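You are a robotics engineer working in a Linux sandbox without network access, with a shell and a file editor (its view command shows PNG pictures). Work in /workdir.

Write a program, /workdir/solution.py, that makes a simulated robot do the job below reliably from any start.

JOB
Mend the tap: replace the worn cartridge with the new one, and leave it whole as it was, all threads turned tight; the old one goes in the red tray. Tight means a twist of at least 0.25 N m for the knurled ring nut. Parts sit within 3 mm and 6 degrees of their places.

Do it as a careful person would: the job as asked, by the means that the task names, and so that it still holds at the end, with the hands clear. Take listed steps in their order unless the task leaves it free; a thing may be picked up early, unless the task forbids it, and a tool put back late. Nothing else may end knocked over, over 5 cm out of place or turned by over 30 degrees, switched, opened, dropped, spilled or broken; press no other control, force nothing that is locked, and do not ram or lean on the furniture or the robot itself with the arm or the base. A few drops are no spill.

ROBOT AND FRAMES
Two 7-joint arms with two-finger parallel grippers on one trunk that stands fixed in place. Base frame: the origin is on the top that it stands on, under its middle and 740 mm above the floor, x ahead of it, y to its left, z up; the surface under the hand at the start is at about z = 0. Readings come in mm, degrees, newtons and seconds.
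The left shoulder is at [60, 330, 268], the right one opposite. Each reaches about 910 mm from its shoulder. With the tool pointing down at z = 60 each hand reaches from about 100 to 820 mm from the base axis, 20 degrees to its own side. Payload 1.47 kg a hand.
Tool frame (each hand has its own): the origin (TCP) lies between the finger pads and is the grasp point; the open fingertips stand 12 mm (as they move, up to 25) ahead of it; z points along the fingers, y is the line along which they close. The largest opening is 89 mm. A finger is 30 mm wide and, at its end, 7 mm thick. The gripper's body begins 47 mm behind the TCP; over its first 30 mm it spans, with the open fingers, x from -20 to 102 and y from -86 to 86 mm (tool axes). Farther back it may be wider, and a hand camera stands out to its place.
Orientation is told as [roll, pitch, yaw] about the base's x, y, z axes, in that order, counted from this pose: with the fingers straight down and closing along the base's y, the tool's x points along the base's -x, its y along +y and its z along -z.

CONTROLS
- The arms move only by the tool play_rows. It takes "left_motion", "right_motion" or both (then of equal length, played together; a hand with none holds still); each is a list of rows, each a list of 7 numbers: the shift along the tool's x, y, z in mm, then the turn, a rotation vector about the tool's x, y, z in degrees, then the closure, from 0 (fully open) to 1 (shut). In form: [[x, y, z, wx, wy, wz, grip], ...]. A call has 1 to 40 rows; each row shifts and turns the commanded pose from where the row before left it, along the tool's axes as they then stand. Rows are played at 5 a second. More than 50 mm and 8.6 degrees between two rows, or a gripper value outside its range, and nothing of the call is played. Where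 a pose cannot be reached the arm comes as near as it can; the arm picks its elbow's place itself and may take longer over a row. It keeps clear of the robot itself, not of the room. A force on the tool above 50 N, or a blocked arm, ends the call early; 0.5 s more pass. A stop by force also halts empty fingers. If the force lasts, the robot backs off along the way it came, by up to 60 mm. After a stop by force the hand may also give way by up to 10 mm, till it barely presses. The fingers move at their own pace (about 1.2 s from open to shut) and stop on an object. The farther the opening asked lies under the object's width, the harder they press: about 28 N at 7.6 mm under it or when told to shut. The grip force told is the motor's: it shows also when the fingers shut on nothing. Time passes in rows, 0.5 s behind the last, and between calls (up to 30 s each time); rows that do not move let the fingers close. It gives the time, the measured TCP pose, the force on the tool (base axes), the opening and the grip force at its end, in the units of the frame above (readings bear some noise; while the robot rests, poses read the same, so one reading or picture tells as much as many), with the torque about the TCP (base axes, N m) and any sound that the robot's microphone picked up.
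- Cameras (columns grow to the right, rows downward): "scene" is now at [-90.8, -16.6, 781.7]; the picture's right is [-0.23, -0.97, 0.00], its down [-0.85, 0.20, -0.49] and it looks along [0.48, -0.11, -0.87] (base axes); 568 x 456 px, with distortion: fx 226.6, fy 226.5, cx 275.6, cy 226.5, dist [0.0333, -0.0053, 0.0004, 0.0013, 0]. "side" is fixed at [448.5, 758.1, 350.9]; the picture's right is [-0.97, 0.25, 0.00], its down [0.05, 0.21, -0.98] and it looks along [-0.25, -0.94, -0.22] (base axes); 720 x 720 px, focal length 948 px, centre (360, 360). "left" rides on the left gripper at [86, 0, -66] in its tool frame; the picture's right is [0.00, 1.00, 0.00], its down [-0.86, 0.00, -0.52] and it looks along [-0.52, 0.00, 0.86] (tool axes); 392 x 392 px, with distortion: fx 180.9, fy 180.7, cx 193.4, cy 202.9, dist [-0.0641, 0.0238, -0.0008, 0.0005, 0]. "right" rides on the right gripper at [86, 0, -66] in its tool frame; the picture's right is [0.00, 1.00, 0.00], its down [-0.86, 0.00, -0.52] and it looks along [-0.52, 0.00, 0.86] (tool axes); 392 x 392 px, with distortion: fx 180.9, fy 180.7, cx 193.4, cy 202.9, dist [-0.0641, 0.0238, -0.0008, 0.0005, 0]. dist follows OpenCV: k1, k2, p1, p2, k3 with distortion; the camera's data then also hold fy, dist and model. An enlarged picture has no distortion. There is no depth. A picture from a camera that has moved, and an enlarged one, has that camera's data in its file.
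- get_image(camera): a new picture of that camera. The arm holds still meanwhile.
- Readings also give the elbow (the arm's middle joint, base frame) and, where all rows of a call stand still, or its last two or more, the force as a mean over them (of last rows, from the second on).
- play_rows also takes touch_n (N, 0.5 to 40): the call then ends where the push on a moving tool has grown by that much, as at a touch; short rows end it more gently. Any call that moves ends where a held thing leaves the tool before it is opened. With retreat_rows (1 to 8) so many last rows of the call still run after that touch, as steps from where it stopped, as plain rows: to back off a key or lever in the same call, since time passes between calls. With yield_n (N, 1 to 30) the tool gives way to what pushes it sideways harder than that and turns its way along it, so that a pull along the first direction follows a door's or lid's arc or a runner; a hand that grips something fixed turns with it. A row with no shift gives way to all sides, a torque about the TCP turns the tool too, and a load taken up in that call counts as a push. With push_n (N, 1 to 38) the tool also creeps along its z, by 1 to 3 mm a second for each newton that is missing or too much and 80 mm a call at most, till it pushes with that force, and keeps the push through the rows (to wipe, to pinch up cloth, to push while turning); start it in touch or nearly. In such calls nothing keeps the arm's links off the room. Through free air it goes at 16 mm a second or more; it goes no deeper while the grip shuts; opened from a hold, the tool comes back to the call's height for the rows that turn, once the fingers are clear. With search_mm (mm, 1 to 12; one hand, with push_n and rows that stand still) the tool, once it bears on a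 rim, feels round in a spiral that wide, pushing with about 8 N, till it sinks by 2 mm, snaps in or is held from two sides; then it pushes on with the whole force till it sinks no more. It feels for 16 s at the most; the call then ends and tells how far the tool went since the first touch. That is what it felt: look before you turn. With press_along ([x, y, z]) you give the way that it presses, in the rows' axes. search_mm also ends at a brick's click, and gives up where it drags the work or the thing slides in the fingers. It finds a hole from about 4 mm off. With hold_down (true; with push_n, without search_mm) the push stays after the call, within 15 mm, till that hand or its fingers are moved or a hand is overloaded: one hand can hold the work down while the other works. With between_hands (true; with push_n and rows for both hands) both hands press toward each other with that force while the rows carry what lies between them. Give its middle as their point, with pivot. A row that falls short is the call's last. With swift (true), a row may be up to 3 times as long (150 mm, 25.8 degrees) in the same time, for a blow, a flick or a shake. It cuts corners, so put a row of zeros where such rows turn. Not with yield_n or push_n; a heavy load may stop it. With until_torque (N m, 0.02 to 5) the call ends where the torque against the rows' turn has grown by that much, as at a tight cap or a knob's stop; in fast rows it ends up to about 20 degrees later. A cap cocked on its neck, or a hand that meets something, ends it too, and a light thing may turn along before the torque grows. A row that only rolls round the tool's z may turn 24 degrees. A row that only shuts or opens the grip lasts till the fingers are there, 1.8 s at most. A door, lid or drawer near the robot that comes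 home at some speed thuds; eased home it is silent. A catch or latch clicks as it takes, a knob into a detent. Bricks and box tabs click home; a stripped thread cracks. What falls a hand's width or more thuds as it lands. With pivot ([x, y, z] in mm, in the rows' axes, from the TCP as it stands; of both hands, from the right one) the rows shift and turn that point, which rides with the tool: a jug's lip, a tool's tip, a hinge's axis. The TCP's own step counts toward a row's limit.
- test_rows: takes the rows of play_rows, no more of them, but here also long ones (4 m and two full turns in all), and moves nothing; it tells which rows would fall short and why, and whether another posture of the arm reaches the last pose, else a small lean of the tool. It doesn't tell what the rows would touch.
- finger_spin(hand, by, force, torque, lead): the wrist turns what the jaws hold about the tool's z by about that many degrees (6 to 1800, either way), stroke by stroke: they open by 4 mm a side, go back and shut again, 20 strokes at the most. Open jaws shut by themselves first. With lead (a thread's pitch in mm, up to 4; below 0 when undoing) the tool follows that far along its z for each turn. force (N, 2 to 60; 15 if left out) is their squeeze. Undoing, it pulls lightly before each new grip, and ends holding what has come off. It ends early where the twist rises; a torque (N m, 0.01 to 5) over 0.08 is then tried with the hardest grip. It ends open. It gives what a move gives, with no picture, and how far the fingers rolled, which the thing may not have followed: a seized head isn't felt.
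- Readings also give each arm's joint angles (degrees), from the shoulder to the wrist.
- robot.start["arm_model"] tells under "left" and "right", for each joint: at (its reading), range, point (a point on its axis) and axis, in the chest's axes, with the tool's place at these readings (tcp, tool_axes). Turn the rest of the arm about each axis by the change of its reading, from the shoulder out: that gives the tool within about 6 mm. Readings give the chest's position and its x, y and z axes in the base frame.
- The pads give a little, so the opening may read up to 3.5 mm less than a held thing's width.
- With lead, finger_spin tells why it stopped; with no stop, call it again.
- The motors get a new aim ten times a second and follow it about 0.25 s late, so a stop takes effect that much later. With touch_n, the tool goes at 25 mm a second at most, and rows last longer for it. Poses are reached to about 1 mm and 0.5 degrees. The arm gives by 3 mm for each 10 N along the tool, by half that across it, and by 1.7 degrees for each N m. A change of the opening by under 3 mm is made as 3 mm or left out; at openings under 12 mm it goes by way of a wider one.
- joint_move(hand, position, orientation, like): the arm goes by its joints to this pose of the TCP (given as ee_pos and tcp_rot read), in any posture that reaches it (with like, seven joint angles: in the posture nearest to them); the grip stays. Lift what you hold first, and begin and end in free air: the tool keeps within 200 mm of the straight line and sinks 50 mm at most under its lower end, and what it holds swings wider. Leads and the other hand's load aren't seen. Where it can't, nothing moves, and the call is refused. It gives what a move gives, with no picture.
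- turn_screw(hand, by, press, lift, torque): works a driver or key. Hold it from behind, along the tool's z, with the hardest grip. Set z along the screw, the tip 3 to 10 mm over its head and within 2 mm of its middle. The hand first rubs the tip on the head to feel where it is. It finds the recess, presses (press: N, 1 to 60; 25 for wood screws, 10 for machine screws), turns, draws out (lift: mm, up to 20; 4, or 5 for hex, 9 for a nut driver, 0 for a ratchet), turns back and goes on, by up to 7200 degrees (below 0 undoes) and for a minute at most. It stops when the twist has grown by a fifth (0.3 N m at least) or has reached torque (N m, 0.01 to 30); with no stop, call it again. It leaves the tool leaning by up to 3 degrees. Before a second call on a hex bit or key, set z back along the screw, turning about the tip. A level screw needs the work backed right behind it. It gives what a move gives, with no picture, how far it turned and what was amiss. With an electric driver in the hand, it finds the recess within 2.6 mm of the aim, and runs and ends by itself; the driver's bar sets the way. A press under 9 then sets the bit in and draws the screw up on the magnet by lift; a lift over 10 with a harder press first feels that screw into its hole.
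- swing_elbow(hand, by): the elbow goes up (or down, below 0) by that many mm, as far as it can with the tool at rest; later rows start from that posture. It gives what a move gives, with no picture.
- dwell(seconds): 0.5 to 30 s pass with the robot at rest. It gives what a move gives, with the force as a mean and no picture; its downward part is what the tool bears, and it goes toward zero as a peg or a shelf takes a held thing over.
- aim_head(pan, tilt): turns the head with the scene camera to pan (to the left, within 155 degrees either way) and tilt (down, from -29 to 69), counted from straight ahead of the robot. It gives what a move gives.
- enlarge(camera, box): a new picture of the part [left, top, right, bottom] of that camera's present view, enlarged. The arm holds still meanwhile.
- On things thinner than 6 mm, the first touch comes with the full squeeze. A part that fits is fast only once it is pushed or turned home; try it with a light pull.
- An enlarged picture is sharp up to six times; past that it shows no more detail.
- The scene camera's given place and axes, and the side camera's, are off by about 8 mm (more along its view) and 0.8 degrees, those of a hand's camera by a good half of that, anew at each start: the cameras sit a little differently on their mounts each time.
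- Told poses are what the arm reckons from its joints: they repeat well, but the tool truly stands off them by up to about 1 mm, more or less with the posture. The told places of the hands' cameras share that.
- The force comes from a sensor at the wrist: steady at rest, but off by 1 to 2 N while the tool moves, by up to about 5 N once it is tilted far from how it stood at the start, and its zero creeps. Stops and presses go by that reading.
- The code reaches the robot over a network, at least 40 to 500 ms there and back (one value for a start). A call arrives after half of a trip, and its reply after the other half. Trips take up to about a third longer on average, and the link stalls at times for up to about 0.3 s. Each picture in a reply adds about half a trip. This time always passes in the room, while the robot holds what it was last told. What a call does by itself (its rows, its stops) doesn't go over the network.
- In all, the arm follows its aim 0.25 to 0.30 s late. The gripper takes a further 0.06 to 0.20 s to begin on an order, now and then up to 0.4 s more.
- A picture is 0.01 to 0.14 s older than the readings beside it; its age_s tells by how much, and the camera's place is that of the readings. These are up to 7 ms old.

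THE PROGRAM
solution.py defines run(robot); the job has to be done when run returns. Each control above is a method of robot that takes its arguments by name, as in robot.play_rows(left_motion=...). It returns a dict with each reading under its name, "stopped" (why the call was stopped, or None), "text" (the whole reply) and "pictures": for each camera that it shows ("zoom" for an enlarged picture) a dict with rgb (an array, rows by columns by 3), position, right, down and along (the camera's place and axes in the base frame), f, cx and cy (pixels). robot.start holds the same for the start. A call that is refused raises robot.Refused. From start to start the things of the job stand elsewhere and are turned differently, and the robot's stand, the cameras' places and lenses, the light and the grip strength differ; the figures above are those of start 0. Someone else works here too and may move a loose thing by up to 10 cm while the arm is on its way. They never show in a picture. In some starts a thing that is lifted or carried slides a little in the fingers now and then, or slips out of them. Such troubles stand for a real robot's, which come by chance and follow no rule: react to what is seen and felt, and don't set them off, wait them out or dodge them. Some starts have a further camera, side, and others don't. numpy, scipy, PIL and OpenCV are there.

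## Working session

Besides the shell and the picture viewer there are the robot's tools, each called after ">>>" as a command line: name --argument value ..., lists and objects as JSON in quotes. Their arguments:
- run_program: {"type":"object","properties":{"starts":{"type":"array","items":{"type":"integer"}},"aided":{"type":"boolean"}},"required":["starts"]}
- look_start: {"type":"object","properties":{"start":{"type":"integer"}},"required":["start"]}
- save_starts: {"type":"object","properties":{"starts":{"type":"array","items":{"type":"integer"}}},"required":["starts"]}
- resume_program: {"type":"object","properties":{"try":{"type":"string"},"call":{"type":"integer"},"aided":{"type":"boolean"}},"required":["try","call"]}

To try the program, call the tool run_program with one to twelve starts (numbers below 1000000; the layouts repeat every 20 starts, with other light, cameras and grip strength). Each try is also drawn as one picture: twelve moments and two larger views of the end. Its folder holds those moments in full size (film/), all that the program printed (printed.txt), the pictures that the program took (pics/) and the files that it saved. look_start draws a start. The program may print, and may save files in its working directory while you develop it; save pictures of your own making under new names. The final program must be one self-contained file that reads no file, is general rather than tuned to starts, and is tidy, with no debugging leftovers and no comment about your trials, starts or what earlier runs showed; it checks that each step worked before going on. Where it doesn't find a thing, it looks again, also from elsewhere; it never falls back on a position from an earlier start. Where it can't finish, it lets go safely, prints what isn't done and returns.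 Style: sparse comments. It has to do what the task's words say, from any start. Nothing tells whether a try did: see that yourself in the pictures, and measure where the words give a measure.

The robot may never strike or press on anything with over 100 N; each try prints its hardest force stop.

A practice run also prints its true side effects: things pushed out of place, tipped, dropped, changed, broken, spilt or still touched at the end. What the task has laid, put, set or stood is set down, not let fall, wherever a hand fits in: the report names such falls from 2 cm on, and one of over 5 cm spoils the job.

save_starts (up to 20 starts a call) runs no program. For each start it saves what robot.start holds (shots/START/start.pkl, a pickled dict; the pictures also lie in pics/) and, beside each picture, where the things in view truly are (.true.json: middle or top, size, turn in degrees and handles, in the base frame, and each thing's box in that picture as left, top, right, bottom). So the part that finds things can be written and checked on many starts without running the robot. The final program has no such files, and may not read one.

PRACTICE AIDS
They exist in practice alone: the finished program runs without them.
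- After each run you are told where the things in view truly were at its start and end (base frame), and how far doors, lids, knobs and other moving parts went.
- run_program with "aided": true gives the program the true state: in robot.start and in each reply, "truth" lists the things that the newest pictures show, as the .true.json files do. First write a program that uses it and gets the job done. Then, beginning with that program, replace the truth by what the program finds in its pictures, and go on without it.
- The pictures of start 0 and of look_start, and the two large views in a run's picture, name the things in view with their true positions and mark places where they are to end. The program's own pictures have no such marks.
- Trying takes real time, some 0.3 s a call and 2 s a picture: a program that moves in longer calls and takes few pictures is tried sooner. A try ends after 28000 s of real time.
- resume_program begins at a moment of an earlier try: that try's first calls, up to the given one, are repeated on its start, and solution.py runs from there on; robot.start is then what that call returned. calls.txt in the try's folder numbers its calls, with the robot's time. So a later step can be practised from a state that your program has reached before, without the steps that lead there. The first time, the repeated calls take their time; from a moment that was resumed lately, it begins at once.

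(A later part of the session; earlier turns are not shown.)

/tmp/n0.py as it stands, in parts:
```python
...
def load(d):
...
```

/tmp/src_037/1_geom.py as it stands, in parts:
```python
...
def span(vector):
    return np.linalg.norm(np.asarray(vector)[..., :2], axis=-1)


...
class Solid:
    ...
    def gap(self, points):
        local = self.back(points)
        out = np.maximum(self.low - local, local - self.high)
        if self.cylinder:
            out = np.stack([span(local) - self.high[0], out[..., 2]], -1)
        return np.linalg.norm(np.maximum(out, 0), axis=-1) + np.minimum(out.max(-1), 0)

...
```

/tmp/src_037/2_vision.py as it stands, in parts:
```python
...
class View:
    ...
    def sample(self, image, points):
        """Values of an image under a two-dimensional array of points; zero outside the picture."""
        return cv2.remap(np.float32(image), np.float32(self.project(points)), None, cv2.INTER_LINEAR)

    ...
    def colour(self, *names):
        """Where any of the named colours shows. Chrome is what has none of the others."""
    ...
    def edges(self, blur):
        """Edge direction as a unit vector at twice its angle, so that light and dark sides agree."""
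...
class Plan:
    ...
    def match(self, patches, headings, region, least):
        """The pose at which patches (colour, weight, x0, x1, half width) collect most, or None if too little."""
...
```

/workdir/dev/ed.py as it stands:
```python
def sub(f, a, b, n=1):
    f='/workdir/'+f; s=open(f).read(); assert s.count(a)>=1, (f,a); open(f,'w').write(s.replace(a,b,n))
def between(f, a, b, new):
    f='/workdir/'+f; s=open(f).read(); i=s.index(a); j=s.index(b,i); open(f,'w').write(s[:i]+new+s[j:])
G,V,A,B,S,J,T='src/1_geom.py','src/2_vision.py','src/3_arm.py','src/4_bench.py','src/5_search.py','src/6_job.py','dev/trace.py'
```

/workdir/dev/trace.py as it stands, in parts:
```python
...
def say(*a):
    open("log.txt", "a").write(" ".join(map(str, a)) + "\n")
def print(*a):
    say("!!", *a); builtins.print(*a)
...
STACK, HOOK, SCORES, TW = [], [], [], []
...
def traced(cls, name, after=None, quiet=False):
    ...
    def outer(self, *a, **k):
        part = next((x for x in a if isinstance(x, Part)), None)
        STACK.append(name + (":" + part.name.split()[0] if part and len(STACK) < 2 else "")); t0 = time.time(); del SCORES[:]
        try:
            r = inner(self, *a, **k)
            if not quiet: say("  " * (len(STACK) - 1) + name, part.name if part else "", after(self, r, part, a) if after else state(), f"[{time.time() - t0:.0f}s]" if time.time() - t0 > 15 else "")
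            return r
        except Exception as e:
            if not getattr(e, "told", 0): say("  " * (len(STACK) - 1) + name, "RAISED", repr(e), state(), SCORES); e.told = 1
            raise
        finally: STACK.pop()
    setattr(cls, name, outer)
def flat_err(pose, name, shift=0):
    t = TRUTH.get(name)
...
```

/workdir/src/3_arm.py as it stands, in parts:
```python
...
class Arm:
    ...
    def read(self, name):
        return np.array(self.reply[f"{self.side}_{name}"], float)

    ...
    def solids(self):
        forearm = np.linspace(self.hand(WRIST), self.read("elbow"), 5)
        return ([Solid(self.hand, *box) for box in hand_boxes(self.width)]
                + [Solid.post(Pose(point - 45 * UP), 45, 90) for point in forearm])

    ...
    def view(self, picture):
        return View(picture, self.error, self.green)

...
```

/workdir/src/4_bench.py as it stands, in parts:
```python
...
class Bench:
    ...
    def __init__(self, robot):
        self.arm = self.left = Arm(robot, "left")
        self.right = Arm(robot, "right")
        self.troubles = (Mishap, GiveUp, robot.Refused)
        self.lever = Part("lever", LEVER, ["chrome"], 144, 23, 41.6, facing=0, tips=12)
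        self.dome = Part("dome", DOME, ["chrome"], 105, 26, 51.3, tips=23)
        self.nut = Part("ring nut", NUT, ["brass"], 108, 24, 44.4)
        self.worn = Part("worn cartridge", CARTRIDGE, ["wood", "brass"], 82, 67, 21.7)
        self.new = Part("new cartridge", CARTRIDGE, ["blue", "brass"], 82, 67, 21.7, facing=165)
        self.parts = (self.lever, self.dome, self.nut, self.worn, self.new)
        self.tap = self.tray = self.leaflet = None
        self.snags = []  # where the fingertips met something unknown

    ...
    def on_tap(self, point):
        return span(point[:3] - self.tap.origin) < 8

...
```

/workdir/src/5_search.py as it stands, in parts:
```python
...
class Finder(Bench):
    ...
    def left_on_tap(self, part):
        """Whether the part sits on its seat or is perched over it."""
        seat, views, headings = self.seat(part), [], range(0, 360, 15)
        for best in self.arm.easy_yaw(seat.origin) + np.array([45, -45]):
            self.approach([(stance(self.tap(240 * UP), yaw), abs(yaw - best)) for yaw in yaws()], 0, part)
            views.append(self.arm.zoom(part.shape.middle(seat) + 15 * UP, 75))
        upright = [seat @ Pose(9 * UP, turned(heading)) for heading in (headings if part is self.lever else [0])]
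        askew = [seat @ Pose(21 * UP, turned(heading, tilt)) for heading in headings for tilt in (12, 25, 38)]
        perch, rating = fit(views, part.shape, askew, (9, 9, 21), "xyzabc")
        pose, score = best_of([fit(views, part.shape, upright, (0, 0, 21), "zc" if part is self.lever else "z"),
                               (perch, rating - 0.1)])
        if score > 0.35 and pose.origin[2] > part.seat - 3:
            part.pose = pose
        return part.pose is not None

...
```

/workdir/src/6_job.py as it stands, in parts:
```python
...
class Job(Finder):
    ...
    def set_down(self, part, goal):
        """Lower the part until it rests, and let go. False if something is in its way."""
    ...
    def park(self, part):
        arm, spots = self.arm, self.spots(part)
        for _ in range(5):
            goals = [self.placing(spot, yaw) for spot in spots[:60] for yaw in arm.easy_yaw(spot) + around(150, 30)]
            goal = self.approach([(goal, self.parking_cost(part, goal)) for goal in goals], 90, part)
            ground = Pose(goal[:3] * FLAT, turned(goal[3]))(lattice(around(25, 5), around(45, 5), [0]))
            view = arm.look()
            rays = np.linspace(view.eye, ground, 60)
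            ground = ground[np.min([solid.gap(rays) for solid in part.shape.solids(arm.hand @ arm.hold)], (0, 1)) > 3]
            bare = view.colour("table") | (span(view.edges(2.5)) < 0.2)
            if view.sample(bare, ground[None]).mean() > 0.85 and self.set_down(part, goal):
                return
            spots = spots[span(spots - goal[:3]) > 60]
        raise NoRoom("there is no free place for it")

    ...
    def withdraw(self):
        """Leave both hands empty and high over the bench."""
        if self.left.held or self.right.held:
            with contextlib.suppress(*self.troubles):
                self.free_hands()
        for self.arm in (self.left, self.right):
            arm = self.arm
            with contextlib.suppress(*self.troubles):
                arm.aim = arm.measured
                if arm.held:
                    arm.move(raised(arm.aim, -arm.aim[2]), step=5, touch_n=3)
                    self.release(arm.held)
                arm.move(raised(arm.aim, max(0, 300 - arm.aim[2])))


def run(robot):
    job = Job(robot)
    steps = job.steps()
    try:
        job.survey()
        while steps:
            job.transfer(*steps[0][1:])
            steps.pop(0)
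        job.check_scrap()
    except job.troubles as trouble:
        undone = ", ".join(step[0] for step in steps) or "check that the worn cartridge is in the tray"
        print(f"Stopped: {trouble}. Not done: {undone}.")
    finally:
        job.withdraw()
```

```bash
cd /workdir; W=240 ./lg 040_start126 1 22 | tail -14; python3 - <<'E'
import pickle
from PIL import Image
L=pickle.load(open('/workdir/runs/040_start126/log.pkl','rb'))
print([(i,r['tag'],r['n']) for i,r in enumerate(L)][-6:], L[-3]['T']['mixer lever'])
ims=[Image.fromarray(r['pic']['rgb']).resize((500,500),Image.LANCZOS) for r in L[-4:-1]]
c=Image.new('RGB',(1500,500))
for k,im in enumerate(ims): c.paste(im,(500*k,0))
c.save('/tmp/v.png')
E
```

```text
  calibrate  error [ 5.2  6.  -0.6 -0.3  0.1  0.2] tap [219.5 149.3   0. ] 179.6 [-0.5 -0.7] [30s]
  stow  right [ 469.4 -356.3  329.5  -40.     0.1   -0.1] q [  21.9  -14.5  -22.3  114.1   -5.6   79.5 -138.7] left [219.3 149.8 250.1 130.1   0.   -0.1] q [ 37.5 -49.6   8.4 152.1   6.4  77.2  -8.3] right [ 469.4 -356.3  329.5  -40.     0.
  lay_out  views 3 tap (array([219.5, 149.3,   0. ]), 180) [-0.5 -0.7] tray [ 276. -182.    0.] [-2. -3.] leaflet [394.5 242.9   0. ] new [284. -16.   0.] [-9.  4.] 
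survey  #51 t=54 at l [219.3 149.8 250.1 130.1   0.   -0.1] F=[-0.2  0.2  0.1] w=88.9 [53s]
      approach lever [219.5 149.3 167.  179.6   0.    0. ] strain 48 room 108 q [ 27.8 -50.5  16.6 155.3  13.1  74.7  34.3] 
    grasp lever #59 t=70 at l [219.9 149.5 167.1 179.4  -0.2  -0.1] F=[-0.5  0.3  0.4] w=41.6 
   #62 play_rows ['heard: pop']
    bear  to 175.1 dF [-2.3 -0.2 -0.8] #62 t=73 at l [220.5 149.4 173.  179.4  -0.2  -0.1] F=[-2.5  0.  -0.9] w=41.6 
      sight lever [0.27] None None  
    inspect RAISED Mishap('it does not sit right in the hand') #64 t=75 at l [220.1 149.5 196.8 179.4  -0.2  -0.1] F=[-0.2  0.1 -1.4] w=42.0 [0.27]
!! lever: it does not sit right in the hand
      release lever #67 t=81 at l [220.2 149.2 190.1 179.4  -0.2  -0.1] F=[-0.1  0.2  0. ] w=54.9 
      stow  right [ 469.3 -356.4  329.5  -40.     0.1   -0.1] q [  21.9  -14.5  -22.3  114.1   -5.6   79.5 -138.7] left [219.7 149.4 205.3 179.4  -0.2  -0.1] q [ 28.1 -49.9  17.5 158.5  14.2  70.9  34.2] right [ 469.3 -356.4  329.5  -40.   
    free_hands  #70 t=82 at l [219.7 149.4 205.3 179.4  -0.2  -0.1] F=[-0.2  0.2  0. ] w=54.9 
[(9, 'survey/calibrate', 48), (10, 'transfer:lever/take:lever/inspect', 64), (11, 'recover:lever/search/left_on_tap', 75), (12, 'recover:lever/search/left_on_tap', 79), (13, 'recover:lever/free_hands/park', 95), (14, 'free_hands/park:lever', 101)] {'name': 'mixer lever', 'centre': [185.0, 149.0, 156.0], 'size': [42.0, 109.0, 27.0], 'yaw': -88.0, 'tilt': 16, 'foot_top_z': [127.0, 184.0]}
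```

View /tmp/v.png

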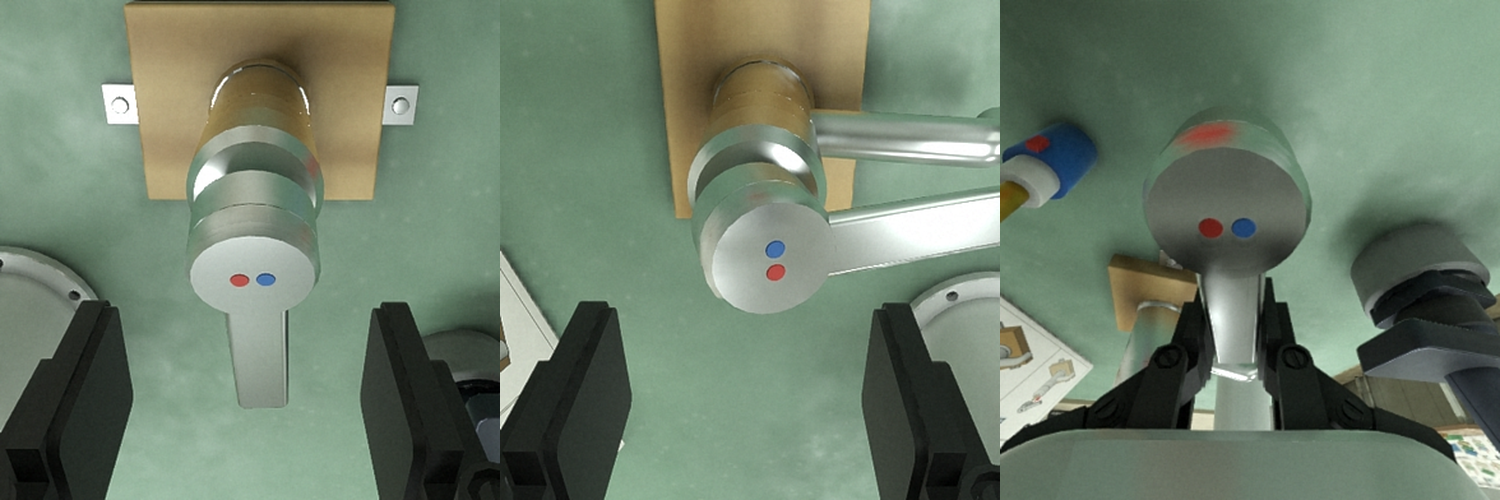

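```bash
cd /workdir; python3 - <<'E'
import pickle
from PIL import Image
L=pickle.load(open('/workdir/runs/040_start126/log.pkl','rb'))
M=pickle.load(open('/workdir/runs/040_start127/log.pkl','rb')); m=[r for r in M if r['tag'].endswith('take:lever/inspect')][0]
print(L[10]['T']['mixer lever'],L[10]['aim'], m['T']['mixer lever'], m['aim'])
ims=[Image.fromarray(r['pic']['rgb']).resize((600,600),Image.LANCZOS) for r in (L[10],m)]
c=Image.new('RGB',(1200,600))
for k,im in enumerate(ims): c.paste(im,(600*k,0))
c.save('/tmp/v.png')
E
grep -h "does not sit right in the hand'" runs/0{29,30,35,36,37,40}*/log.txt | cut -c1-200; grep -c "" /dev/null; grep -h -A2 "^ *bear.*\|^ *grasp" runs/0{29,30,35,36,37,40}*/log.txt | grep "sight lever" | awk '{print $3}' | tr -d '[],' | sort | head -12 | tr '\n' ' '
```

```text
{'name': 'mixer lever', 'centre': [185.0, 149.0, 162.0], 'size': [42.0, 109.0, 27.0], 'yaw': -88.0, 'tilt': 17, 'foot_top_z': [134.0, 191.0]} [ 2.201e+02  1.495e+02  1.968e+02  1.794e+02 -2.000e-01 -1.000e-01] {'name': 'mixer lever', 'centre': [137.0, 149.0, 188.0], 'size': [42.0, 109.0, 27.0], 'yaw': -90.0, 'tilt': 0, 'foot_top_z': [175.0, 202.0]} [170.7 149.1 197.9 179.3   0.    0. ]
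    inspect RAISED Mishap('it does not sit right in the hand') #357 t=594 at l [266.6  -0.1  66.2 166.8   0.    0.1] F=[-0.2  0.6 -0.1] w=50.2 [0.29]
    inspect RAISED Mishap('it does not sit right in the hand') #64 t=75 at l [220.1 149.5 196.8 179.4  -0.2  -0.1] F=[-0.2  0.1 -1.4] w=42.0 [0.27]
0
0.27 0.56 0.56 0.57 0.57 0.57 0.57 0.57 0.58 0.58 0.58 0.59 
```

View /tmp/v.png

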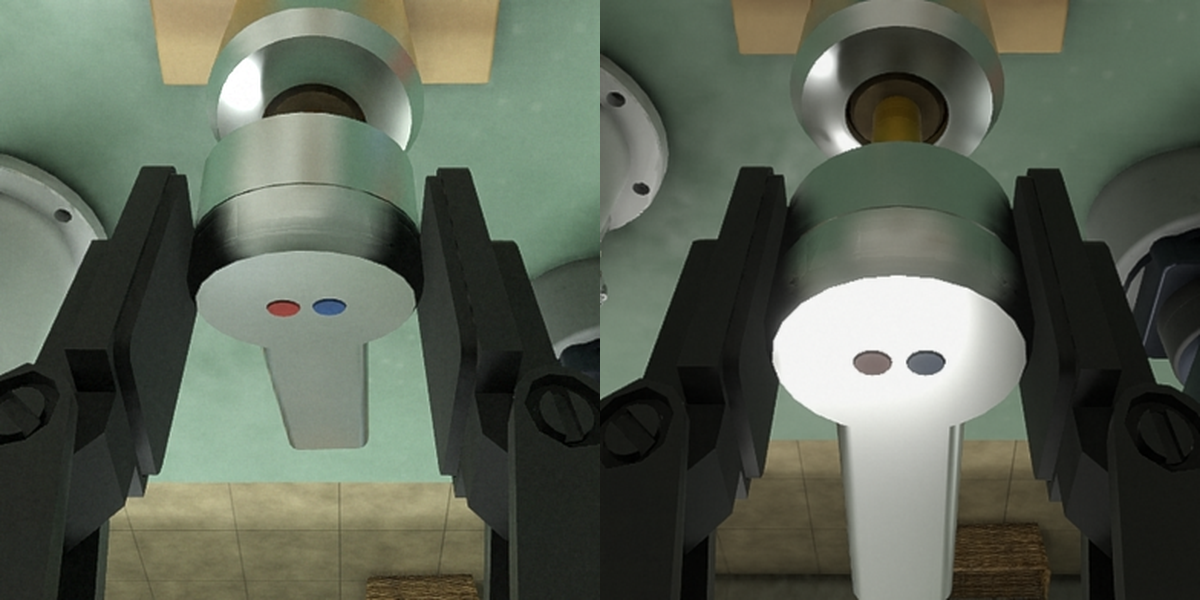

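```bash
cd /workdir; cat > /tmp/e6.py <<'E'
exec(open('/workdir/dev/ed.py').read())
sub(J,"""            ground = ground[np.min([solid.gap(rays) for solid in part.shape.solids(arm.hand @ arm.hold)], (0, 1)) > 3]
            bare = view.colour("table") | (span(view.edges(2.5)) < 0.2)
            if view.sample(bare, ground[None]).mean() > 0.85 and self.set_down(part, goal):
""","""            seen = np.min([solid.gap(rays) for solid in part.shape.solids(arm.hand @ arm.hold)], (0, 1)) > 3
            bare = view.sample(view.colour("table") | (span(view.edges(2.5)) < 0.2), ground[None])[0]
            if bare[seen].sum() >= 0.85 * seen.sum() and self.set_down(part, goal):
""")
sub(J,"contextlib.suppress(*self.troubles)","contextlib.suppress(Exception)",2)
sub(J,"""    except job.troubles as trouble:""","""    except Exception as trouble:""")
sub(J,"""    finally:
        job.withdraw()
""","""    job.withdraw()
""")
sub(B,"""        self.troubles = (Mishap, GiveUp, robot.Refused)
""","")
sub(S,"(perch, rating - 0.1)","(perch, rating - 0.15)")
sub(S,"if score > 0.35 and pose.origin[2]","if score > 0.38 and pose.origin[2]")
sub(T,"""if not getattr(e, "told", 0): say(""","""if not getattr(e, "told", 0) and not isinstance(e, (Mishap, GiveUp)): say("!!EXC", traceback.format_exc())
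            if not getattr(e, "told", 0): say(""")
E
python3 /tmp/e6.py; grep -n "troubles\|Refused" src/*.py; cat > dev/probe.py <<'E'

# test: log the on-tap scores with the part there and away
_tr = Job.transfer
def transfer(self, part, finish):
    def probe(tag):
        keep, part.pose = part.pose, None
        self.left_on_tap(part); say("#### PROBE", tag, part.name, SCORES[-2:], part.pose and part.pose.origin[2] - part.seat); part.pose = keep
    if part.pose and self.on_tap(part.pose.origin): probe("there")
    _tr(self, part, finish)
    probe("there" if self.on_tap(part.pose.origin) else "away")
    if part is self.worn: part = self.new; probe("away")
Job.transfer = transfer
E
./mk dev/trace.py dev/probe.py
```

```text
(no output)
```

>>> run_program --starts '[126,130,131,132,133,134,135,136]' --aided true

```text
start 126: the program ran to its end; ended at 849 s after 590 calls; force stops 0; side effects: none; picture: runs/041_start126/film.png
truly, at the start (base frame, mm): new cartridge middle [293.0, -20.0, 39.0], turned -7.0 degrees; chrome dome middle [220.0, 150.0, 122.0], turned -90.0 degrees; mixer lever middle [186.0, 150.0, 158.0], turned -90.0 degrees; scrap top [278.0, -179.0, 4.0], turned -69.0 degrees; leaflet middle [492.0, 273.0, 133.0], turned -74.0 degrees; red tray middle [278.0, -179.0, 13.0], turned -69.0 degrees
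truly, at the end (base frame, mm): new cartridge middle [218.0, 150.0, 121.0], turned -91.0 degrees; chrome dome middle [220.0, 150.0, 122.0], turned -90.0 degrees; mixer lever middle [186.0, 150.0, 158.0], turned -90.0 degrees; worn cartridge middle [274.0, -183.0, 43.0], turned -52.0 degrees; scrap top [278.0, -179.0, 4.0], turned -69.0 degrees; red tray middle [278.0, -179.0, 13.0], turned -69.0 degrees

start 130: the program ran to its end; ended at 848 s after 562 calls; force stops 0; side effects: none; picture: runs/041_start130/film.png
truly, at the start (base frame, mm): new cartridge middle [319.0, 210.0, 39.0], turned 103.0 degrees; chrome dome middle [220.0, 200.0, 122.0], turned -90.0 degrees; mixer lever middle [186.0, 200.0, 158.0], turned -90.0 degrees; worn cartridge middle [218.0, 200.0, 121.0], turned -90.0 degrees; scrap top [165.0, -12.0, 4.0], turned -103.0 degrees; leaflet middle [512.0, 223.0, 133.0], turned -85.0 degrees; red tray middle [165.0, -12.0, 13.0], turned -103.0 degrees
truly, at the end (base frame, mm): new cartridge middle [219.0, 200.0, 121.0], turned -90.0 degrees; chrome dome middle [220.0, 200.0, 122.0], turned -82.0 degrees; mixer lever middle [187.0, 201.0, 158.0], turned -92.0 degrees; worn cartridge middle [163.0, -14.0, 43.0], turned -88.0 degrees; scrap top [165.0, -12.0, 4.0], turned -103.0 degrees; red tray middle [165.0, -12.0, 13.0], turned -103.0 degrees

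start 131: the program ran to its end; ended at 792 s after 552 calls; force stops 0; side effects: none; picture: runs/041_start131/film.png
truly, at the start (base frame, mm): new cartridge middle [353.0, 4.0, 39.0], turned -16.0 degrees; chrome dome middle [270.0, 100.0, 122.0], turned -90.0 degrees; mixer lever middle [236.0, 100.0, 158.0], turned -90.0 degrees; worn cartridge middle [268.0, 100.0, 121.0], turned -90.0 degrees; scrap top [339.0, -122.0, 4.0], turned 143.0 degrees; leaflet middle [536.0, 139.0, 133.0], turned -90.0 degrees; red tray middle [339.0, -122.0, 13.0], turned 143.0 degrees
truly, at the end (base frame, mm): new cartridge middle [268.0, 100.0, 121.0], turned -90.0 degrees; chrome dome middle [270.0, 100.0, 122.0], turned -91.0 degrees; mixer lever middle [236.0, 100.0, 158.0], turned -89.0 degrees; worn cartridge middle [342.0, -127.0, 43.0], turned -163.0 degrees; scrap top [339.0, -122.0, 4.0], turned 143.0 degrees; red tray middle [339.0, -122.0, 13.0], turned 143.0 degrees; leaflet middle [536.0, 139.0, 133.0], turned -90.0 degrees

start 132: the program ran to its end; ended at 2139 s after 10500 calls; force stops 0; side effects: none; picture: runs/041_start132/film.png
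truly, at the start (base frame, mm): new cartridge middle [191.0, -41.0, 39.0], turned 149.0 degrees; chrome dome middle [170.0, 100.0, 122.0], turned -90.0 degrees; mixer lever middle [136.0, 100.0, 158.0], turned -90.0 degrees; worn cartridge middle [168.0, 100.0, 121.0], turned -90.0 degrees; scrap top [142.0, -165.0, 4.0], turned -109.0 degrees; leaflet middle [386.0, 137.0, 133.0], turned -72.0 degrees; red tray middle [142.0, -165.0, 13.0], turned -109.0 degrees
truly, at the end (base frame, mm): new cartridge middle [191.0, -41.0, 39.0], turned 149.0 degrees; knurled ring nut middle [170.0, 100.0, 117.0], turned -90.0 degrees; chrome dome middle [170.0, 100.0, 122.0], turned -90.0 degrees; mixer lever middle [77.0, 220.0, 14.0], turned 147.0 degrees; worn cartridge middle [169.0, 100.0, 121.0], turned -90.0 degrees; scrap top [142.0, -165.0, 4.0], turned -109.0 degrees; leaflet middle [386.0, 137.0, 133.0], turned -72.0 degrees; red tray middle [142.0, -165.0, 13.0], turned -109.0 degrees
lever: stopped in row 4 (left hand): the held thing left the tool; the commanded pose is now the measured one
lever: no hand can get at it
lever: the left hand cannot make way
lever: the hand has no room
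lever: the hand has no room
lever: the hand has no room
lever: the hand has no room
lever: the hand has no room
Stopped: the lever could not be handled. Not done: take the lever off, take the dome off, unscrew the ring nut, put the worn cartridge in the tray, fit the new cartridge, tighten the ring nut, snap the dome on, snap the lever on.

start 133: the program ran to its end; ended at 894 s after 534 calls; force stops 0; side effects: none; picture: runs/041_start133/film.png
truly, at the start (base frame, mm): new cartridge middle [346.0, -12.0, 39.0], turned -111.0 degrees; chrome dome middle [270.0, 100.0, 122.0], turned -90.0 degrees; mixer lever middle [236.0, 100.0, 158.0], turned -90.0 degrees; worn cartridge middle [268.0, 100.0, 121.0], turned -90.0 degrees; scrap top [188.0, -111.0, 4.0], turned -136.0 degrees; leaflet middle [495.0, 218.0, 133.0], turned -86.0 degrees; red tray middle [188.0, -111.0, 13.0], turned -136.0 degrees
truly, at the end (base frame, mm): new cartridge middle [269.0, 100.0, 121.0], turned -90.0 degrees; chrome dome middle [270.0, 100.0, 122.0], turned -90.0 degrees; mixer lever middle [237.0, 99.0, 158.0], turned -89.0 degrees; worn cartridge middle [189.0, -113.0, 43.0], turned -119.0 degrees; scrap top [188.0, -111.0, 4.0], turned -136.0 degrees; red tray middle [188.0, -111.0, 13.0], turned -136.0 degrees

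start 134: the program ran to its end; ended at 981 s after 583 calls; force stops 0; side effects: none; picture: runs/041_start134/film.png
truly, at the start (base frame, mm): new cartridge middle [231.0, 4.0, 39.0], turned 93.0 degrees; chrome dome middle [220.0, 150.0, 122.0], turned -90.0 degrees; mixer lever middle [186.0, 150.0, 158.0], turned -90.0 degrees; worn cartridge middle [218.0, 150.0, 121.0], turned -90.0 degrees; scrap top [129.0, -37.0, 4.0], turned -2.0 degrees; leaflet middle [487.0, 345.0, 133.0], turned -111.0 degrees
truly, at the end (base frame, mm): new cartridge middle [219.0, 150.0, 121.0], turned -90.0 degrees; chrome dome middle [220.0, 150.0, 122.0], turned -91.0 degrees; mixer lever middle [187.0, 151.0, 158.0], turned -91.0 degrees; worn cartridge middle [126.0, -39.0, 43.0], turned -65.0 degrees; scrap top [129.0, -37.0, 4.0], turned -2.0 degrees; red tray middle [129.0, -37.0, 13.0], turned -2.0 degrees

start 135: the program ran to its end; ended at 815 s after 547 calls; force stops 0; side effects: none; picture: runs/041_start135/film.png
truly, at the start (base frame, mm): new cartridge middle [111.0, -1.0, 39.0], turned 177.0 degrees; chrome dome middle [170.0, 150.0, 122.0], turned -90.0 degrees; mixer lever middle [136.0, 150.0, 158.0], turned -90.0 degrees; scrap top [164.0, -161.0, 4.0], turned -80.0 degrees; leaflet middle [423.0, 205.0, 133.0], turned -78.0 degrees; contact glue tube middle [490.0, 660.0, 75.0], turned -99.0 degrees; red tray middle [164.0, -161.0, 13.0], turned -80.0 degrees
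truly, at the end (base frame, mm): new cartridge middle [169.0, 150.0, 121.0], turned -91.0 degrees; chrome dome middle [170.0, 150.0, 122.0], turned -90.0 degrees; mixer lever middle [136.0, 151.0, 158.0], turned -91.0 degrees; worn cartridge middle [163.0, -164.0, 43.0], turned -48.0 degrees; scrap top [164.0, -161.0, 4.0], turned -80.0 degrees; red tray middle [164.0, -161.0, 13.0], turned -80.0 degrees

start 136: the program ran to its end; ended at 888 s after 578 calls; force stops 0; side effects: none; picture: runs/041_start136/film.png
truly, at the start (base frame, mm): new cartridge middle [344.0, 221.0, 39.0], turned 32.0 degrees; chrome dome middle [220.0, 150.0, 122.0], turned -90.0 degrees; mixer lever middle [186.0, 150.0, 158.0], turned -90.0 degrees; worn cartridge middle [218.0, 150.0, 121.0], turned -90.0 degrees; scrap top [271.0, -38.0, 4.0], turned 109.0 degrees; red tray middle [271.0, -38.0, 13.0], turned 109.0 degrees; leaflet middle [504.0, 165.0, 133.0], turned -97.0 degrees
truly, at the end (base frame, mm): new cartridge middle [218.0, 150.0, 121.0], turned -90.0 degrees; chrome dome middle [220.0, 150.0, 122.0], turned 74.0 degrees; mixer lever middle [186.0, 150.0, 158.0], turned -90.0 degrees; worn cartridge middle [270.0, -42.0, 43.0], turned -44.0 degrees; scrap top [271.0, -38.0, 4.0], turned 109.0 degrees; red tray middle [271.0, -38.0, 13.0], turned 109.0 degrees; leaflet middle [504.0, 165.0, 133.0], turned -97.0 degrees
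dome: it is not where it was
```

```bash
cd /workdir; W=270 ./lg 041_start132 12 34; grep -h "#### PROBE" runs/041*/log.txt | python3 -c "
import sys,re,collections
d=collections.defaultdict(list)
for l in sys.stdin:
    m=re.match(r'#### PROBE (\w+) (.*?) \[(.*?), (.*?)\] (.*)',l)
    if m: d[m[1],m[2]].append((float(m[3]),float(m[4]),m[5]))
for k,v in sorted(d.items()): print(k,'askew',min(x[0] for x in v),max(x[0] for x in v),'upright',min(x[1] for x in v),max(x[1] for x in v),'found',sum(x[2]!='None' for x in v),len(v))
"
```

```text
survey  #51 t=52 at l [169.7  99.8 250.1 115.9  -0.1   0.1] F=[0.  0.  0.4] w=88.8 [50s]
  approach lever [170.   99.7 240.  165.    0.    0. ] strain 49 room 102 q [ 46.3 -46.8  14.3 151.8  10.9  74.5  38.3] 
  approach lever [170.   99.7 240.   75.    0.    0. ] strain -41 room 102 q [ 69.3 -45.3  -3.9 151.9  -2.7  73.5 -37.6] 
left_on_tap lever True [0.64, 0.63] [170.   99.7 144.2] {'name': 'mixer lever', 'centre': [136.0, 100.0, 158.0], 'size': [42.0, 109.0, 27.0], 'yaw': -90.0, 'tilt': 0, 'foot_top_z': [144.0, 171.0]} 
#### PROBE there lever [0.64, 0.63] 0.1612306833267212
      approach lever [170.   99.7 167.  179.7   0.    0. ] strain 64 room 88 q [ 52.6 -45.5   9.8 153.8   7.4  71.5  56.6] 
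    grasp lever #68 t=83 at l [169.9 100.  167.5 179.5  -0.1  -0.1] F=[-0.5  0.2  0.7] w=41.7 
   #72 play_rows ['heard: pop']
    bear  to 175.5 dF [-1.6  2.  -1.2] #72 t=88 at l [170.3  99.5 174.8 179.5  -0.1  -0.2] F=[-1.9  2.  -0.9] w=41.7 
   #73 play_rows ['heard: thud', 'stopped in row 4 (left hand): the held thing left the tool; the commanded pose is now the measured one']
  take RAISED Mishap('stopped in row 4 (left hand): the held thing left the tool; the commanded pose is now the measured one') #73 t=90 at l [170.5  99.3 197.6 179.5   0.    0. ] F=[0.  0.  0.1] w=9.3 []
!! lever: stopped in row 4 (left hand): the held thing left the tool; the commanded pose is now the measured one
      release lever #75 t=94 at l [170.5  99.3 197.5 179.5   0.    0. ] F=[-0.1  0.   0. ] w=60.9 
      stow  right [ 469.8 -404.8  330.4  -40.     0.1    0. ] q [  42.1  -18.   -44.8  112.6  -12.7   80.8 -139.1] left [170.3  99.3 205.5 179.6   0.    0. ] q [ 52.  -44.8  10.9 157.    8.3  67.6  56.2] right [ 469.8 -404.8  330.4  -40.     0.1    0. ] q [  42.1  -18. 
    free_hands  #78 t=95 at l [170.3  99.3 205.5 179.6   0.    0. ] F=[-0.3  0.2 -0.2] w=60.9 
        approach lever [170.   99.7 240.  165.    0.    0. ] strain 49 room 102 q [ 54.9 -45.7   7.5 151.9   5.6  73.6  43.5] 
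        approach lever [170.   99.7 240.   75.    0.    0. ] strain -41 room 102 q [ 78.3 -46.1 -11.1 151.9  -8.1  73.9 -31.9] 
      left_on_tap lever False [0.22, 0.3] False {'name': 'mixer lever', 'centre': [77.0, 220.0, 14.0], 'size': [42.0, 109.0, 27.0], 'yaw': 147.0, 'tilt': 0, 'foot_top_z': [0.0, 27.0]} 
      approach lever [170.6  99.  200.  120.    0.    0. ] strain 4 room 97 q [ 66.4 -43.7  -1.8 157.8  -1.2  66.    5.4] 
        approach lever [170.8  98.7 200.   30.    0.    0. ] strain -86 room 68 q [ 82.6 -45.3 -16.3 157.5 -12.3  67.3 -73.9] 
      identify lever at [170.8  98.7  15. ] [[0.27, 0.38]] -> 0.00  [21s]
      approach lever [300.  56. 200. 120.   0.   0.] strain -11 room 44 q [ 59.6 -19.1 -10.1 140.7  -4.1  58.   -7.8] 
        approach lever [300.7  34.6 200.   30.    0.    0. ] strain -99 room 68 q [ 73.4 -16.6 -21.3 137.7  -7.   57.8 -93.3] 
      identify lever at [300.7  34.6   0. ] [[0.33, 0.41]] -> 0.00  
      approach lever [308.   4. 200. 120.   0.   0.] strain -7 room 51 q [ 62.4  -9.8  -9.3 132.2  -1.9  57.6  -5.6] 
        approach lever [309.2  -2.7 200.  210.    0.    0. ] strain 83 room 30 q [ 58.7  -8.5  -5.3 130.9  -0.7  57.7  83.7] 
      identify lever at [309.2  -2.7   0. ] [[0.38, 0.39]] -> 0.00  [17s]
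      approach lever [324. -36. 200. 120.   0.   0.] strain -6 room 49 q [ 60.5  -1.9  -6.3 123.8  -0.3  58.   -5.5] 
      approach lever [252. 212. 200. 150.   0.   0.] strain 2 room 38 q [ 46.5 -53.4 -12.8 161.6 -10.9  71.6  12.5] 
        approach lever [247.2 204.5 200.   60.    0.    0. ] strain -86 room 52 q [ 40.2 -52.6  -5.7 161.9  -4.6  70.5 -81.4] 
      identify lever at [247.2 204.5   0. ] [[0.24, 0.39]] -> 0.00  [17s]
      approach lever [236.  40. 200. 120.   0.   0.] strain -1 room 58 q [ 34.  -26.2  22.9 145.   11.6  59.7 -11.2] 
        approach lever [222.6  45.4 200.   30.    0.    0. ] strain -90 room 31 q [ 51.5 -26.8   8.  147.    4.3  59.5 -93.5] 
      identify lever at [222.6  45.4   6.2] [[0.37, 0.47]] -> 0.00  [23s]
('away', 'dome') askew 0.56 0.6 upright 0.52 0.58 found 0 7
('away', 'lever') askew 0.2 0.24 upright 0.12 0.19 found 0 7
('away', 'new cartridge') askew 0.41 0.45 upright 0.22 0.31 found 0 7
('away', 'ring nut') askew 0.47 0.53 upright 0.24 0.31 found 1 7
('away', 'worn cartridge') askew 0.41 0.43 upright 0.22 0.3 found 0 7
('there', 'dome') askew 0.55 0.61 upright 0.52 0.59 found 14 14
('there', 'lever') askew 0.59 0.66 upright 0.6 0.64 found 15 15
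('there', 'new cartridge') askew 0.48 0.51 upright 0.65 0.67 found 7 7
('there', 'ring nut') askew 0.59 0.67 upright 0.58 0.66 found 14 14
('there', 'worn cartridge') askew 0.4 0.44 upright 0.59 0.62 found 7 7
```

View /workdir/runs/041_start132/film.png

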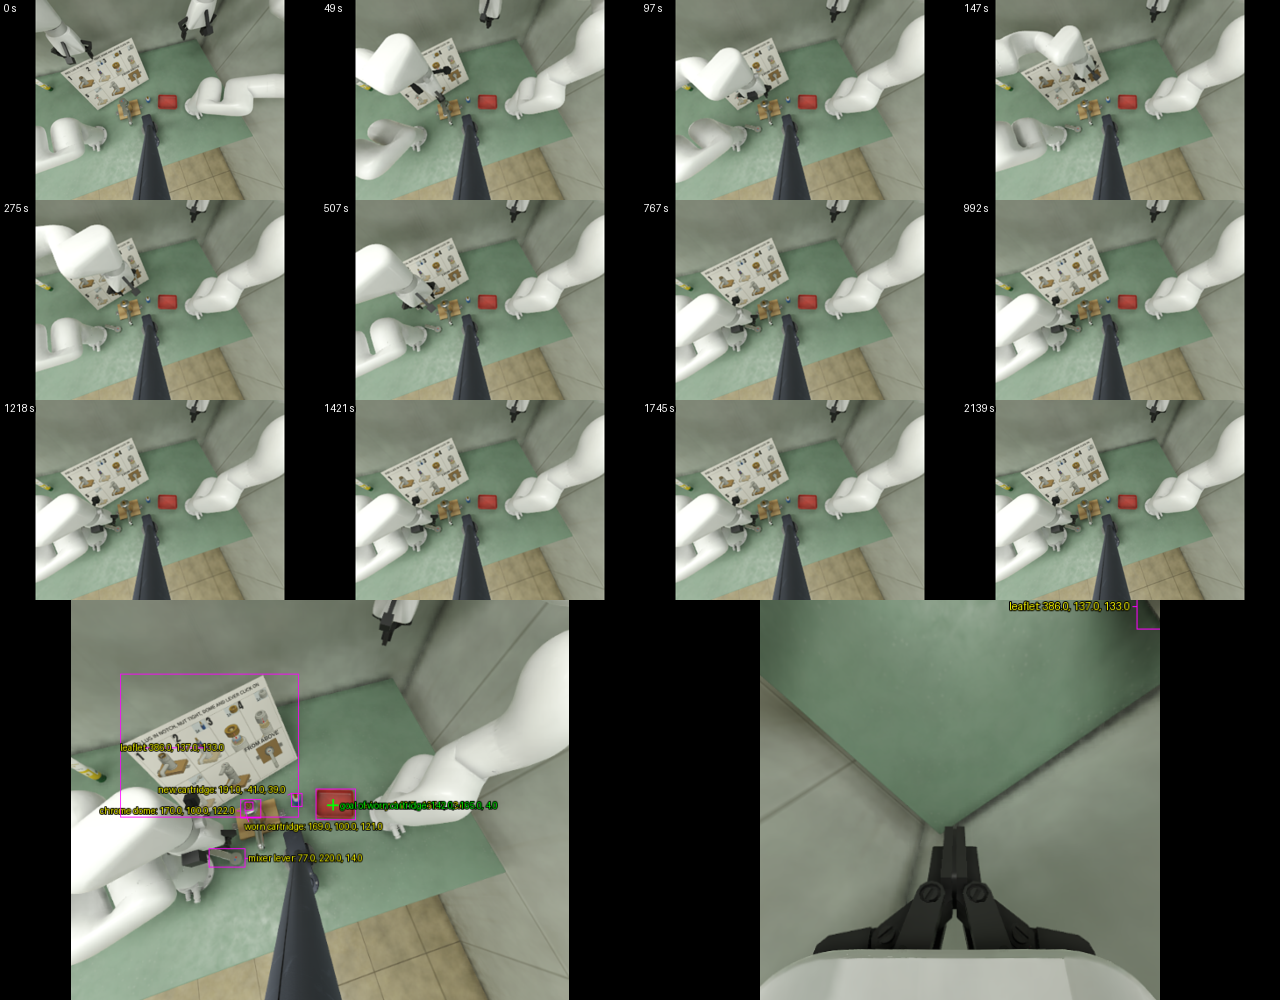

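```bash
cd /workdir; W=330 ./lg 041_start132 46 400 | grep -v "identify lever at.*-> 0.0" | awk '/search lever/{c++} c>=1' | head -40 | cut -c1-330; grep -n "test_rows" runs/041_start132/log.txt | sed -n '3000,3003p' | cut -c1-300
```

```text
    search lever {'name': 'mixer lever', 'centre': [77.0, 220.0, 14.0], 'size': [42.0, 109.0, 27.0], 'yaw': 147.0, 'tilt': 0, 'foot_top_z': [0.0, 27.0]} [597s]
        approach RAISED NoRoom('the hand has no room') #286 t=553 at l [ 85.7 172.5 200.3 -30.   -0.1   0.1] F=[0.1 0.2 0.6] w=60.9 []
      stow  left [289.4 399.8 330.6 179.8   0.2   0. ] q [ -6.5 -47.9  -6.4 138.3  -4.7  89.3 -10.9] left [289.4 399.8 330.6 179.8   0.2   0. ] q [ -6.5 -47.9  -6.4 138.3  -4.7  89.3 -10.9] right [ 469.8 -404.8  330.4  -40.     0.1    0. ] q [  42.1  -18.   -44.8  112.6  -12.7   80.8 -139.1] w 0.0 
        approach RAISED NoRoom('the hand has no room') #302 t=96 at r [ 469.8 -404.8  330.4  -40.     0.1    0. ] F=[ 0.   0.1 -0.2] w=0.0 []
      stow  right [ 469.8 -404.8  330.3  -40.     0.1    0. ] q [  42.   -18.   -44.7  112.6  -12.7   80.8 -139.2] left [289.4 399.8 330.6 179.8   0.2   0. ] q [ -6.5 -47.9  -6.4 138.3  -4.7  89.3 -10.9] right [ 469.8 -404.8  330.3  -40.     0.1    0. ] q [  42.   -18.   -44.7  112.6  -12.7   80.8 -139.2] w 54.9 
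        approach RAISED NoRoom('the hand has no room') #317 t=583 at l [289.3 399.8 330.5 179.8   0.3   0. ] F=[-0.2  0.2  0.4] w=0.0 []
      stow  left [289.3 399.8 330.5 179.8   0.3   0. ] q [ -6.5 -48.   -6.4 138.3  -4.7  89.2 -10.9] left [289.3 399.8 330.5 179.8   0.3   0. ] q [ -6.5 -48.   -6.4 138.3  -4.7  89.2 -10.9] right [ 469.8 -404.8  330.3  -40.     0.1    0. ] q [  42.   -18.   -44.7  112.6  -12.7   80.8 -139.2] w 54.9 
        approach RAISED NoRoom('the hand has no room') #350 t=588 at r [ 469.9 -404.8  330.2  -40.     0.1    0. ] F=[-0.1  0.3 -0.7] w=0.0 []
    retrieve RAISED NoRoom('no hand can get at it') #350 t=588 at r [ 469.9 -404.8  330.2  -40.     0.1    0. ] F=[-0.1  0.3 -0.7] w=0.0 []
!! lever: no hand can get at it
      stow  right [ 469.9 -404.8  330.2  -40.     0.1    0. ] q [  42.   -18.   -44.7  112.6  -12.7   80.8 -139.2] left [289.3 399.8 330.5 179.8   0.3   0. ] q [ -6.5 -48.   -6.4 138.3  -4.7  89.2 -10.9] right [ 469.9 -404.8  330.2  -40.     0.1    0. ] q [  42.   -18.   -44.7  112.6  -12.7   80.8 -139.2] w 0.0 
    free_hands  #354 t=586 at l [289.3 399.8 330.5 179.8   0.3   0. ] F=[-0.2  0.1  0.3] w=0.0 
      approach lever [ 58.1 191.5 200.   90.    0.    0. ] strain 1 room 35 q [ 79.3 -81.1   7.9 170.1   7.9  91.   -9.5] 
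        approach lever [ 66.9 191.2 200.  180.    0.    0. ] strain 87 room 23 q [ 70.7 -81.7  11.7 169.8  11.3  91.7  72.3] 
      identify lever at [ 66.9 191.2   0. ] [[0.71, 0.71]] -> 0.61 (array([ 58.1, 191.7,  13.5]), 0, 0) err [-0.7 -0.2  0. ] 0.6deg 
    search lever {'name': 'mixer lever', 'centre': [77.0, 220.0, 14.0], 'size': [42.0, 109.0, 27.0], 'yaw': 147.0, 'tilt': 0, 'foot_top_z': [0.0, 27.0]} [22s]
        approach RAISED NoRoom('the hand has no room') #376 t=611 at l [ 66.3 191.6 200.  179.6   0.3  -0.1] F=[0.1 0.2 0.2] w=0.0 []
      stow RAISED NoRoom('the left hand cannot make way') #376 t=611 at l [ 66.3 191.6 200.  179.6   0.3  -0.1] F=[0.1 0.2 0.2] w=0.0 []
!! lever: the left hand cannot make way
   #378 play_rows ["left hand out of reach, approached as far as the arm can: row 1 (row 1: the arm would meet the robot's body; short by 3.0 mm and 0.0 degrees)"]
      stow  right [ 469.9 -404.8  330.2  -40.     0.1    0. ] q [  42.   -18.   -44.7  112.6  -12.7   80.8 -139.2] left [ 66.3 192.  202.2 179.6   0.3  -0.1] q [ 70.5 -81.6  11.6 169.5  11.2  91.9  72.3] right [ 469.9 -404.8  330.2  -40.     0.1    0. ] q [  42.   -18.   -44.7  112.6  -12.7   80.8 -139.2] w 0.0 
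    free_hands  #380 t=626 at l [ 66.3 192.  202.2 179.6   0.3  -0.1] F=[-0.2  0.4  0.4] w=54.3 
      approach RAISED NoRoom('the hand has no room') #614 t=626 at l [ 66.3 192.  202.2 179.6   0.3  -0.1] F=[-0.2  0.4  0.4] w=54.3 []
      approach RAISED NoRoom('the hand has no room') #744 t=626 at l [ 66.3 192.  202.2 179.6   0.3  -0.1] F=[-0.2  0.4  0.4] w=54.3 []
      approach RAISED NoRoom('the hand has no room') #994 t=626 at l [ 66.3 192.  202.2 179.6   0.3  -0.1] F=[-0.2  0.4  0.4] w=54.3 []
      approach RAISED NoRoom('the hand has no room') #1172 t=626 at l [ 66.3 192.  202.2 179.6   0.3  -0.1] F=[-0.2  0.4  0.4] w=54.3 []
      approach RAISED NoRoom('the hand has no room') #1300 t=626 at l [ 66.3 192.  202.2 179.6   0.3  -0.1] F=[-0.2  0.4  0.4] w=54.3 []
      approach RAISED NoRoom('the hand has no room') #1550 t=626 at l [ 66.3 192.  202.2 179.6   0.3  -0.1] F=[-0.2  0.4  0.4] w=54.3 []
      approach RAISED NoRoom('the hand has no room') #1784 t=626 at l [ 66.3 192.  202.2 179.6   0.3  -0.1] F=[-0.2  0.4  0.4] w=54.3 []
      approach RAISED NoRoom('the hand has no room') #2034 t=626 at l [ 66.3 192.  202.2 179.6   0.3  -0.1] F=[-0.2  0.4  0.4] w=54.3 []
      approach RAISED NoRoom('the hand has no room') #2220 t=626 at l [ 66.3 192.  202.2 179.6   0.3  -0.1] F=[-0.2  0.4  0.4] w=54.3 []
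      approach RAISED NoRoom('the hand has no room') #2436 t=626 at l [ 66.3 192.  202.2 179.6   0.3  -0.1] F=[-0.2  0.4  0.4] w=54.3 []
      approach RAISED NoRoom('the hand has no room') #2678 t=626 at l [ 66.3 192.  202.2 179.6   0.3  -0.1] F=[-0.2  0.4  0.4] w=54.3 []
      approach RAISED NoRoom('the hand has no room') #2912 t=626 at l [ 66.3 192.  202.2 179.6   0.3  -0.1] F=[-0.2  0.4  0.4] w=54.3 []
      approach RAISED NoRoom('the hand has no room') #3154 t=626 at l [ 66.3 192.  202.2 179.6   0.3  -0.1] F=[-0.2  0.4  0.4] w=54.3 []
      approach RAISED NoRoom('the hand has no room') #3332 t=626 at l [ 66.3 192.  202.2 179.6   0.3  -0.1] F=[-0.2  0.4  0.4] w=54.3 []
      approach RAISED NoRoom('the hand has no room') #3504 t=626 at l [ 66.3 192.  202.2 179.6   0.3  -0.1] F=[-0.2  0.4  0.4] w=54.3 []
      approach RAISED NoRoom('the hand has no room') #3630 t=626 at l [ 66.3 192.  202.2 179.6   0.3  -0.1] F=[-0.2  0.4  0.4] w=54.3 []
      approach RAISED NoRoom('the hand has no room') #3868 t=626 at l [ 66.3 192.  202.2 179.6   0.3  -0.1] F=[-0.2  0.4  0.4] w=54.3 []
      approach RAISED NoRoom('the hand has no room') #4090 t=626 at l [ 66.3 192.  202.2 179.6   0.3  -0.1] F=[-0.2  0.4  0.4] w=54.3 []
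3119:   #3308 test_rows ["left hand would fall short: row 1, 2, 3, 4, 5, 6, 7 (row 1: the arm would meet the robot's body; short by 104.0 mm and 0.0 degrees"]
3120:   #3309 test_rows ["left hand would fall short: row 1 (row 1: the arm would meet the robot's body; short by 104.0 mm and 0.0 degrees; another posture "]
3121:   #3310 test_rows ["left hand would fall short: row 1, 2 (row 1: the arm would meet the robot's body; short by 104.0 mm and 0.0 degrees; another postu"]
3122:   #3311 test_rows ["left hand would fall short: row 1, 2 (row 1: the arm would meet the robot's body; short by 104.0 mm and 0.0 degrees; another postu"]
```

```bash
cd /workdir; awk '/#28[0-9] |#29[0-9] |#3[0-4][0-9] /' runs/041_start132/log.txt | grep test_rows | sed -E 's/row [0-9, ]+\(/(/' | cut -c1-170 | awk 'NR%3==0' | head -24; sed -n '283,286p' runs/041_start132/calls.txt; W=260 ./lg 041_start132 1 12 | grep "lay_out" | tail -1
```

```text
   #282 test_rows ['left hand would fall short: (row 6: joint 2, 4 at its end (1 is at the shoulder); short by 12.0 mm and 0.0 degrees; anoth']
   #285 test_rows ['left hand would fall short: (row 7: joint 2, 4 at its end (1 is at the shoulder); short by 14.0 mm and 0.0 degrees; anoth']
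   #294 test_rows ['right hand would fall short: (row 5: joint 7 at its end (1 is at the shoulder); short by 0.0 mm and 9.0 ']
   #297 test_rows ['right hand would fall short: (row 11: the arm would meet the other arm; short by 21.0 mm and 0.0 degrees; n']
   #300 test_rows ['right hand would fall short: (row 6: joint 2, 7 at its end (1 is at the shoulder); short by 2.0 mm and 14.0 d']
   #306 test_rows ['left hand would fall short: (row 7: joint 2, 4 at its end (1 is at the shoulder); short by 45.0 mm and 0.0 degrees; another ']
   #309 test_rows ['left hand would fall short: (row 11: joint 2, 4 at its end (1 is at the shoulder); short by 45.0 mm and 0.0 degrees; anothe']
   #312 test_rows ['left hand would fall short: (row 7: joint 2, 4 at its end (1 is at the shoulder); short by 45.0 mm and 0.0 degrees; another ']
   #315 test_rows ['left hand would fall short: (row 7: joint 2, 4 at its end (1 is at the shoulder); short by 45.0 mm and 0.0 degrees; another ']
   #321 test_rows ['right hand would fall short: (row 8: the arm would meet the other arm; short by 16.0 mm and 1.0 degrees; no clear']
   #324 test_rows ['right hand would fall short: (row 9: the arm would meet the other arm; short by 17.0 mm and 0.0 degrees; no clea']
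   #327 test_rows ['right hand would fall short: (row 11: the arm would meet the other arm; short by 60.0 mm and 0.0 degrees; no clear ']
   #330 test_rows ['right hand would fall short: (row 8: the arm would meet the other arm; short by 82.0 mm and 0.0 degrees; ']
   #333 test_rows ['right hand would fall short: (row 8: the arm would meet the other arm; short by 45.0 mm and 0.0 d']
   #336 test_rows ['right hand would fall short: (row 9: the arm would meet the other arm; short by 56.0 mm and 8.0 degrees; no clear po']
   #339 test_rows ['right hand would fall short: (row 12: the arm would meet the other arm; short by 57.0 mm and 0.0 degrees; no clear ']
   #342 test_rows ['right hand would fall short: (row 14: the arm would meet the other arm; short by 20.0 mm and 0.0 degrees; no cl']
   #345 test_rows ['right hand would fall short: (row 13: the arm would meet the other arm; short by 20.0 mm and 0.0 degrees; no cl']
   #348 test_rows ['right hand would fall short: (row 14: the arm would meet the other arm; short by 66.0 mm and 0.0 degrees; no clear ']
283 563.0 s test_rows
284 563.1 s test_rows
285 563.2 s test_rows
286 563.3 s test_rows
  lay_out  views 3 tap (array([170. ,  99.7,   0. ]), 180) [ 0.  -0.3] tray [ 142. -168.    0.] [ 0. -3.] leaflet [286.5 110.9   0. ] new [196. -40.   0.] [5. 1.] 
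```

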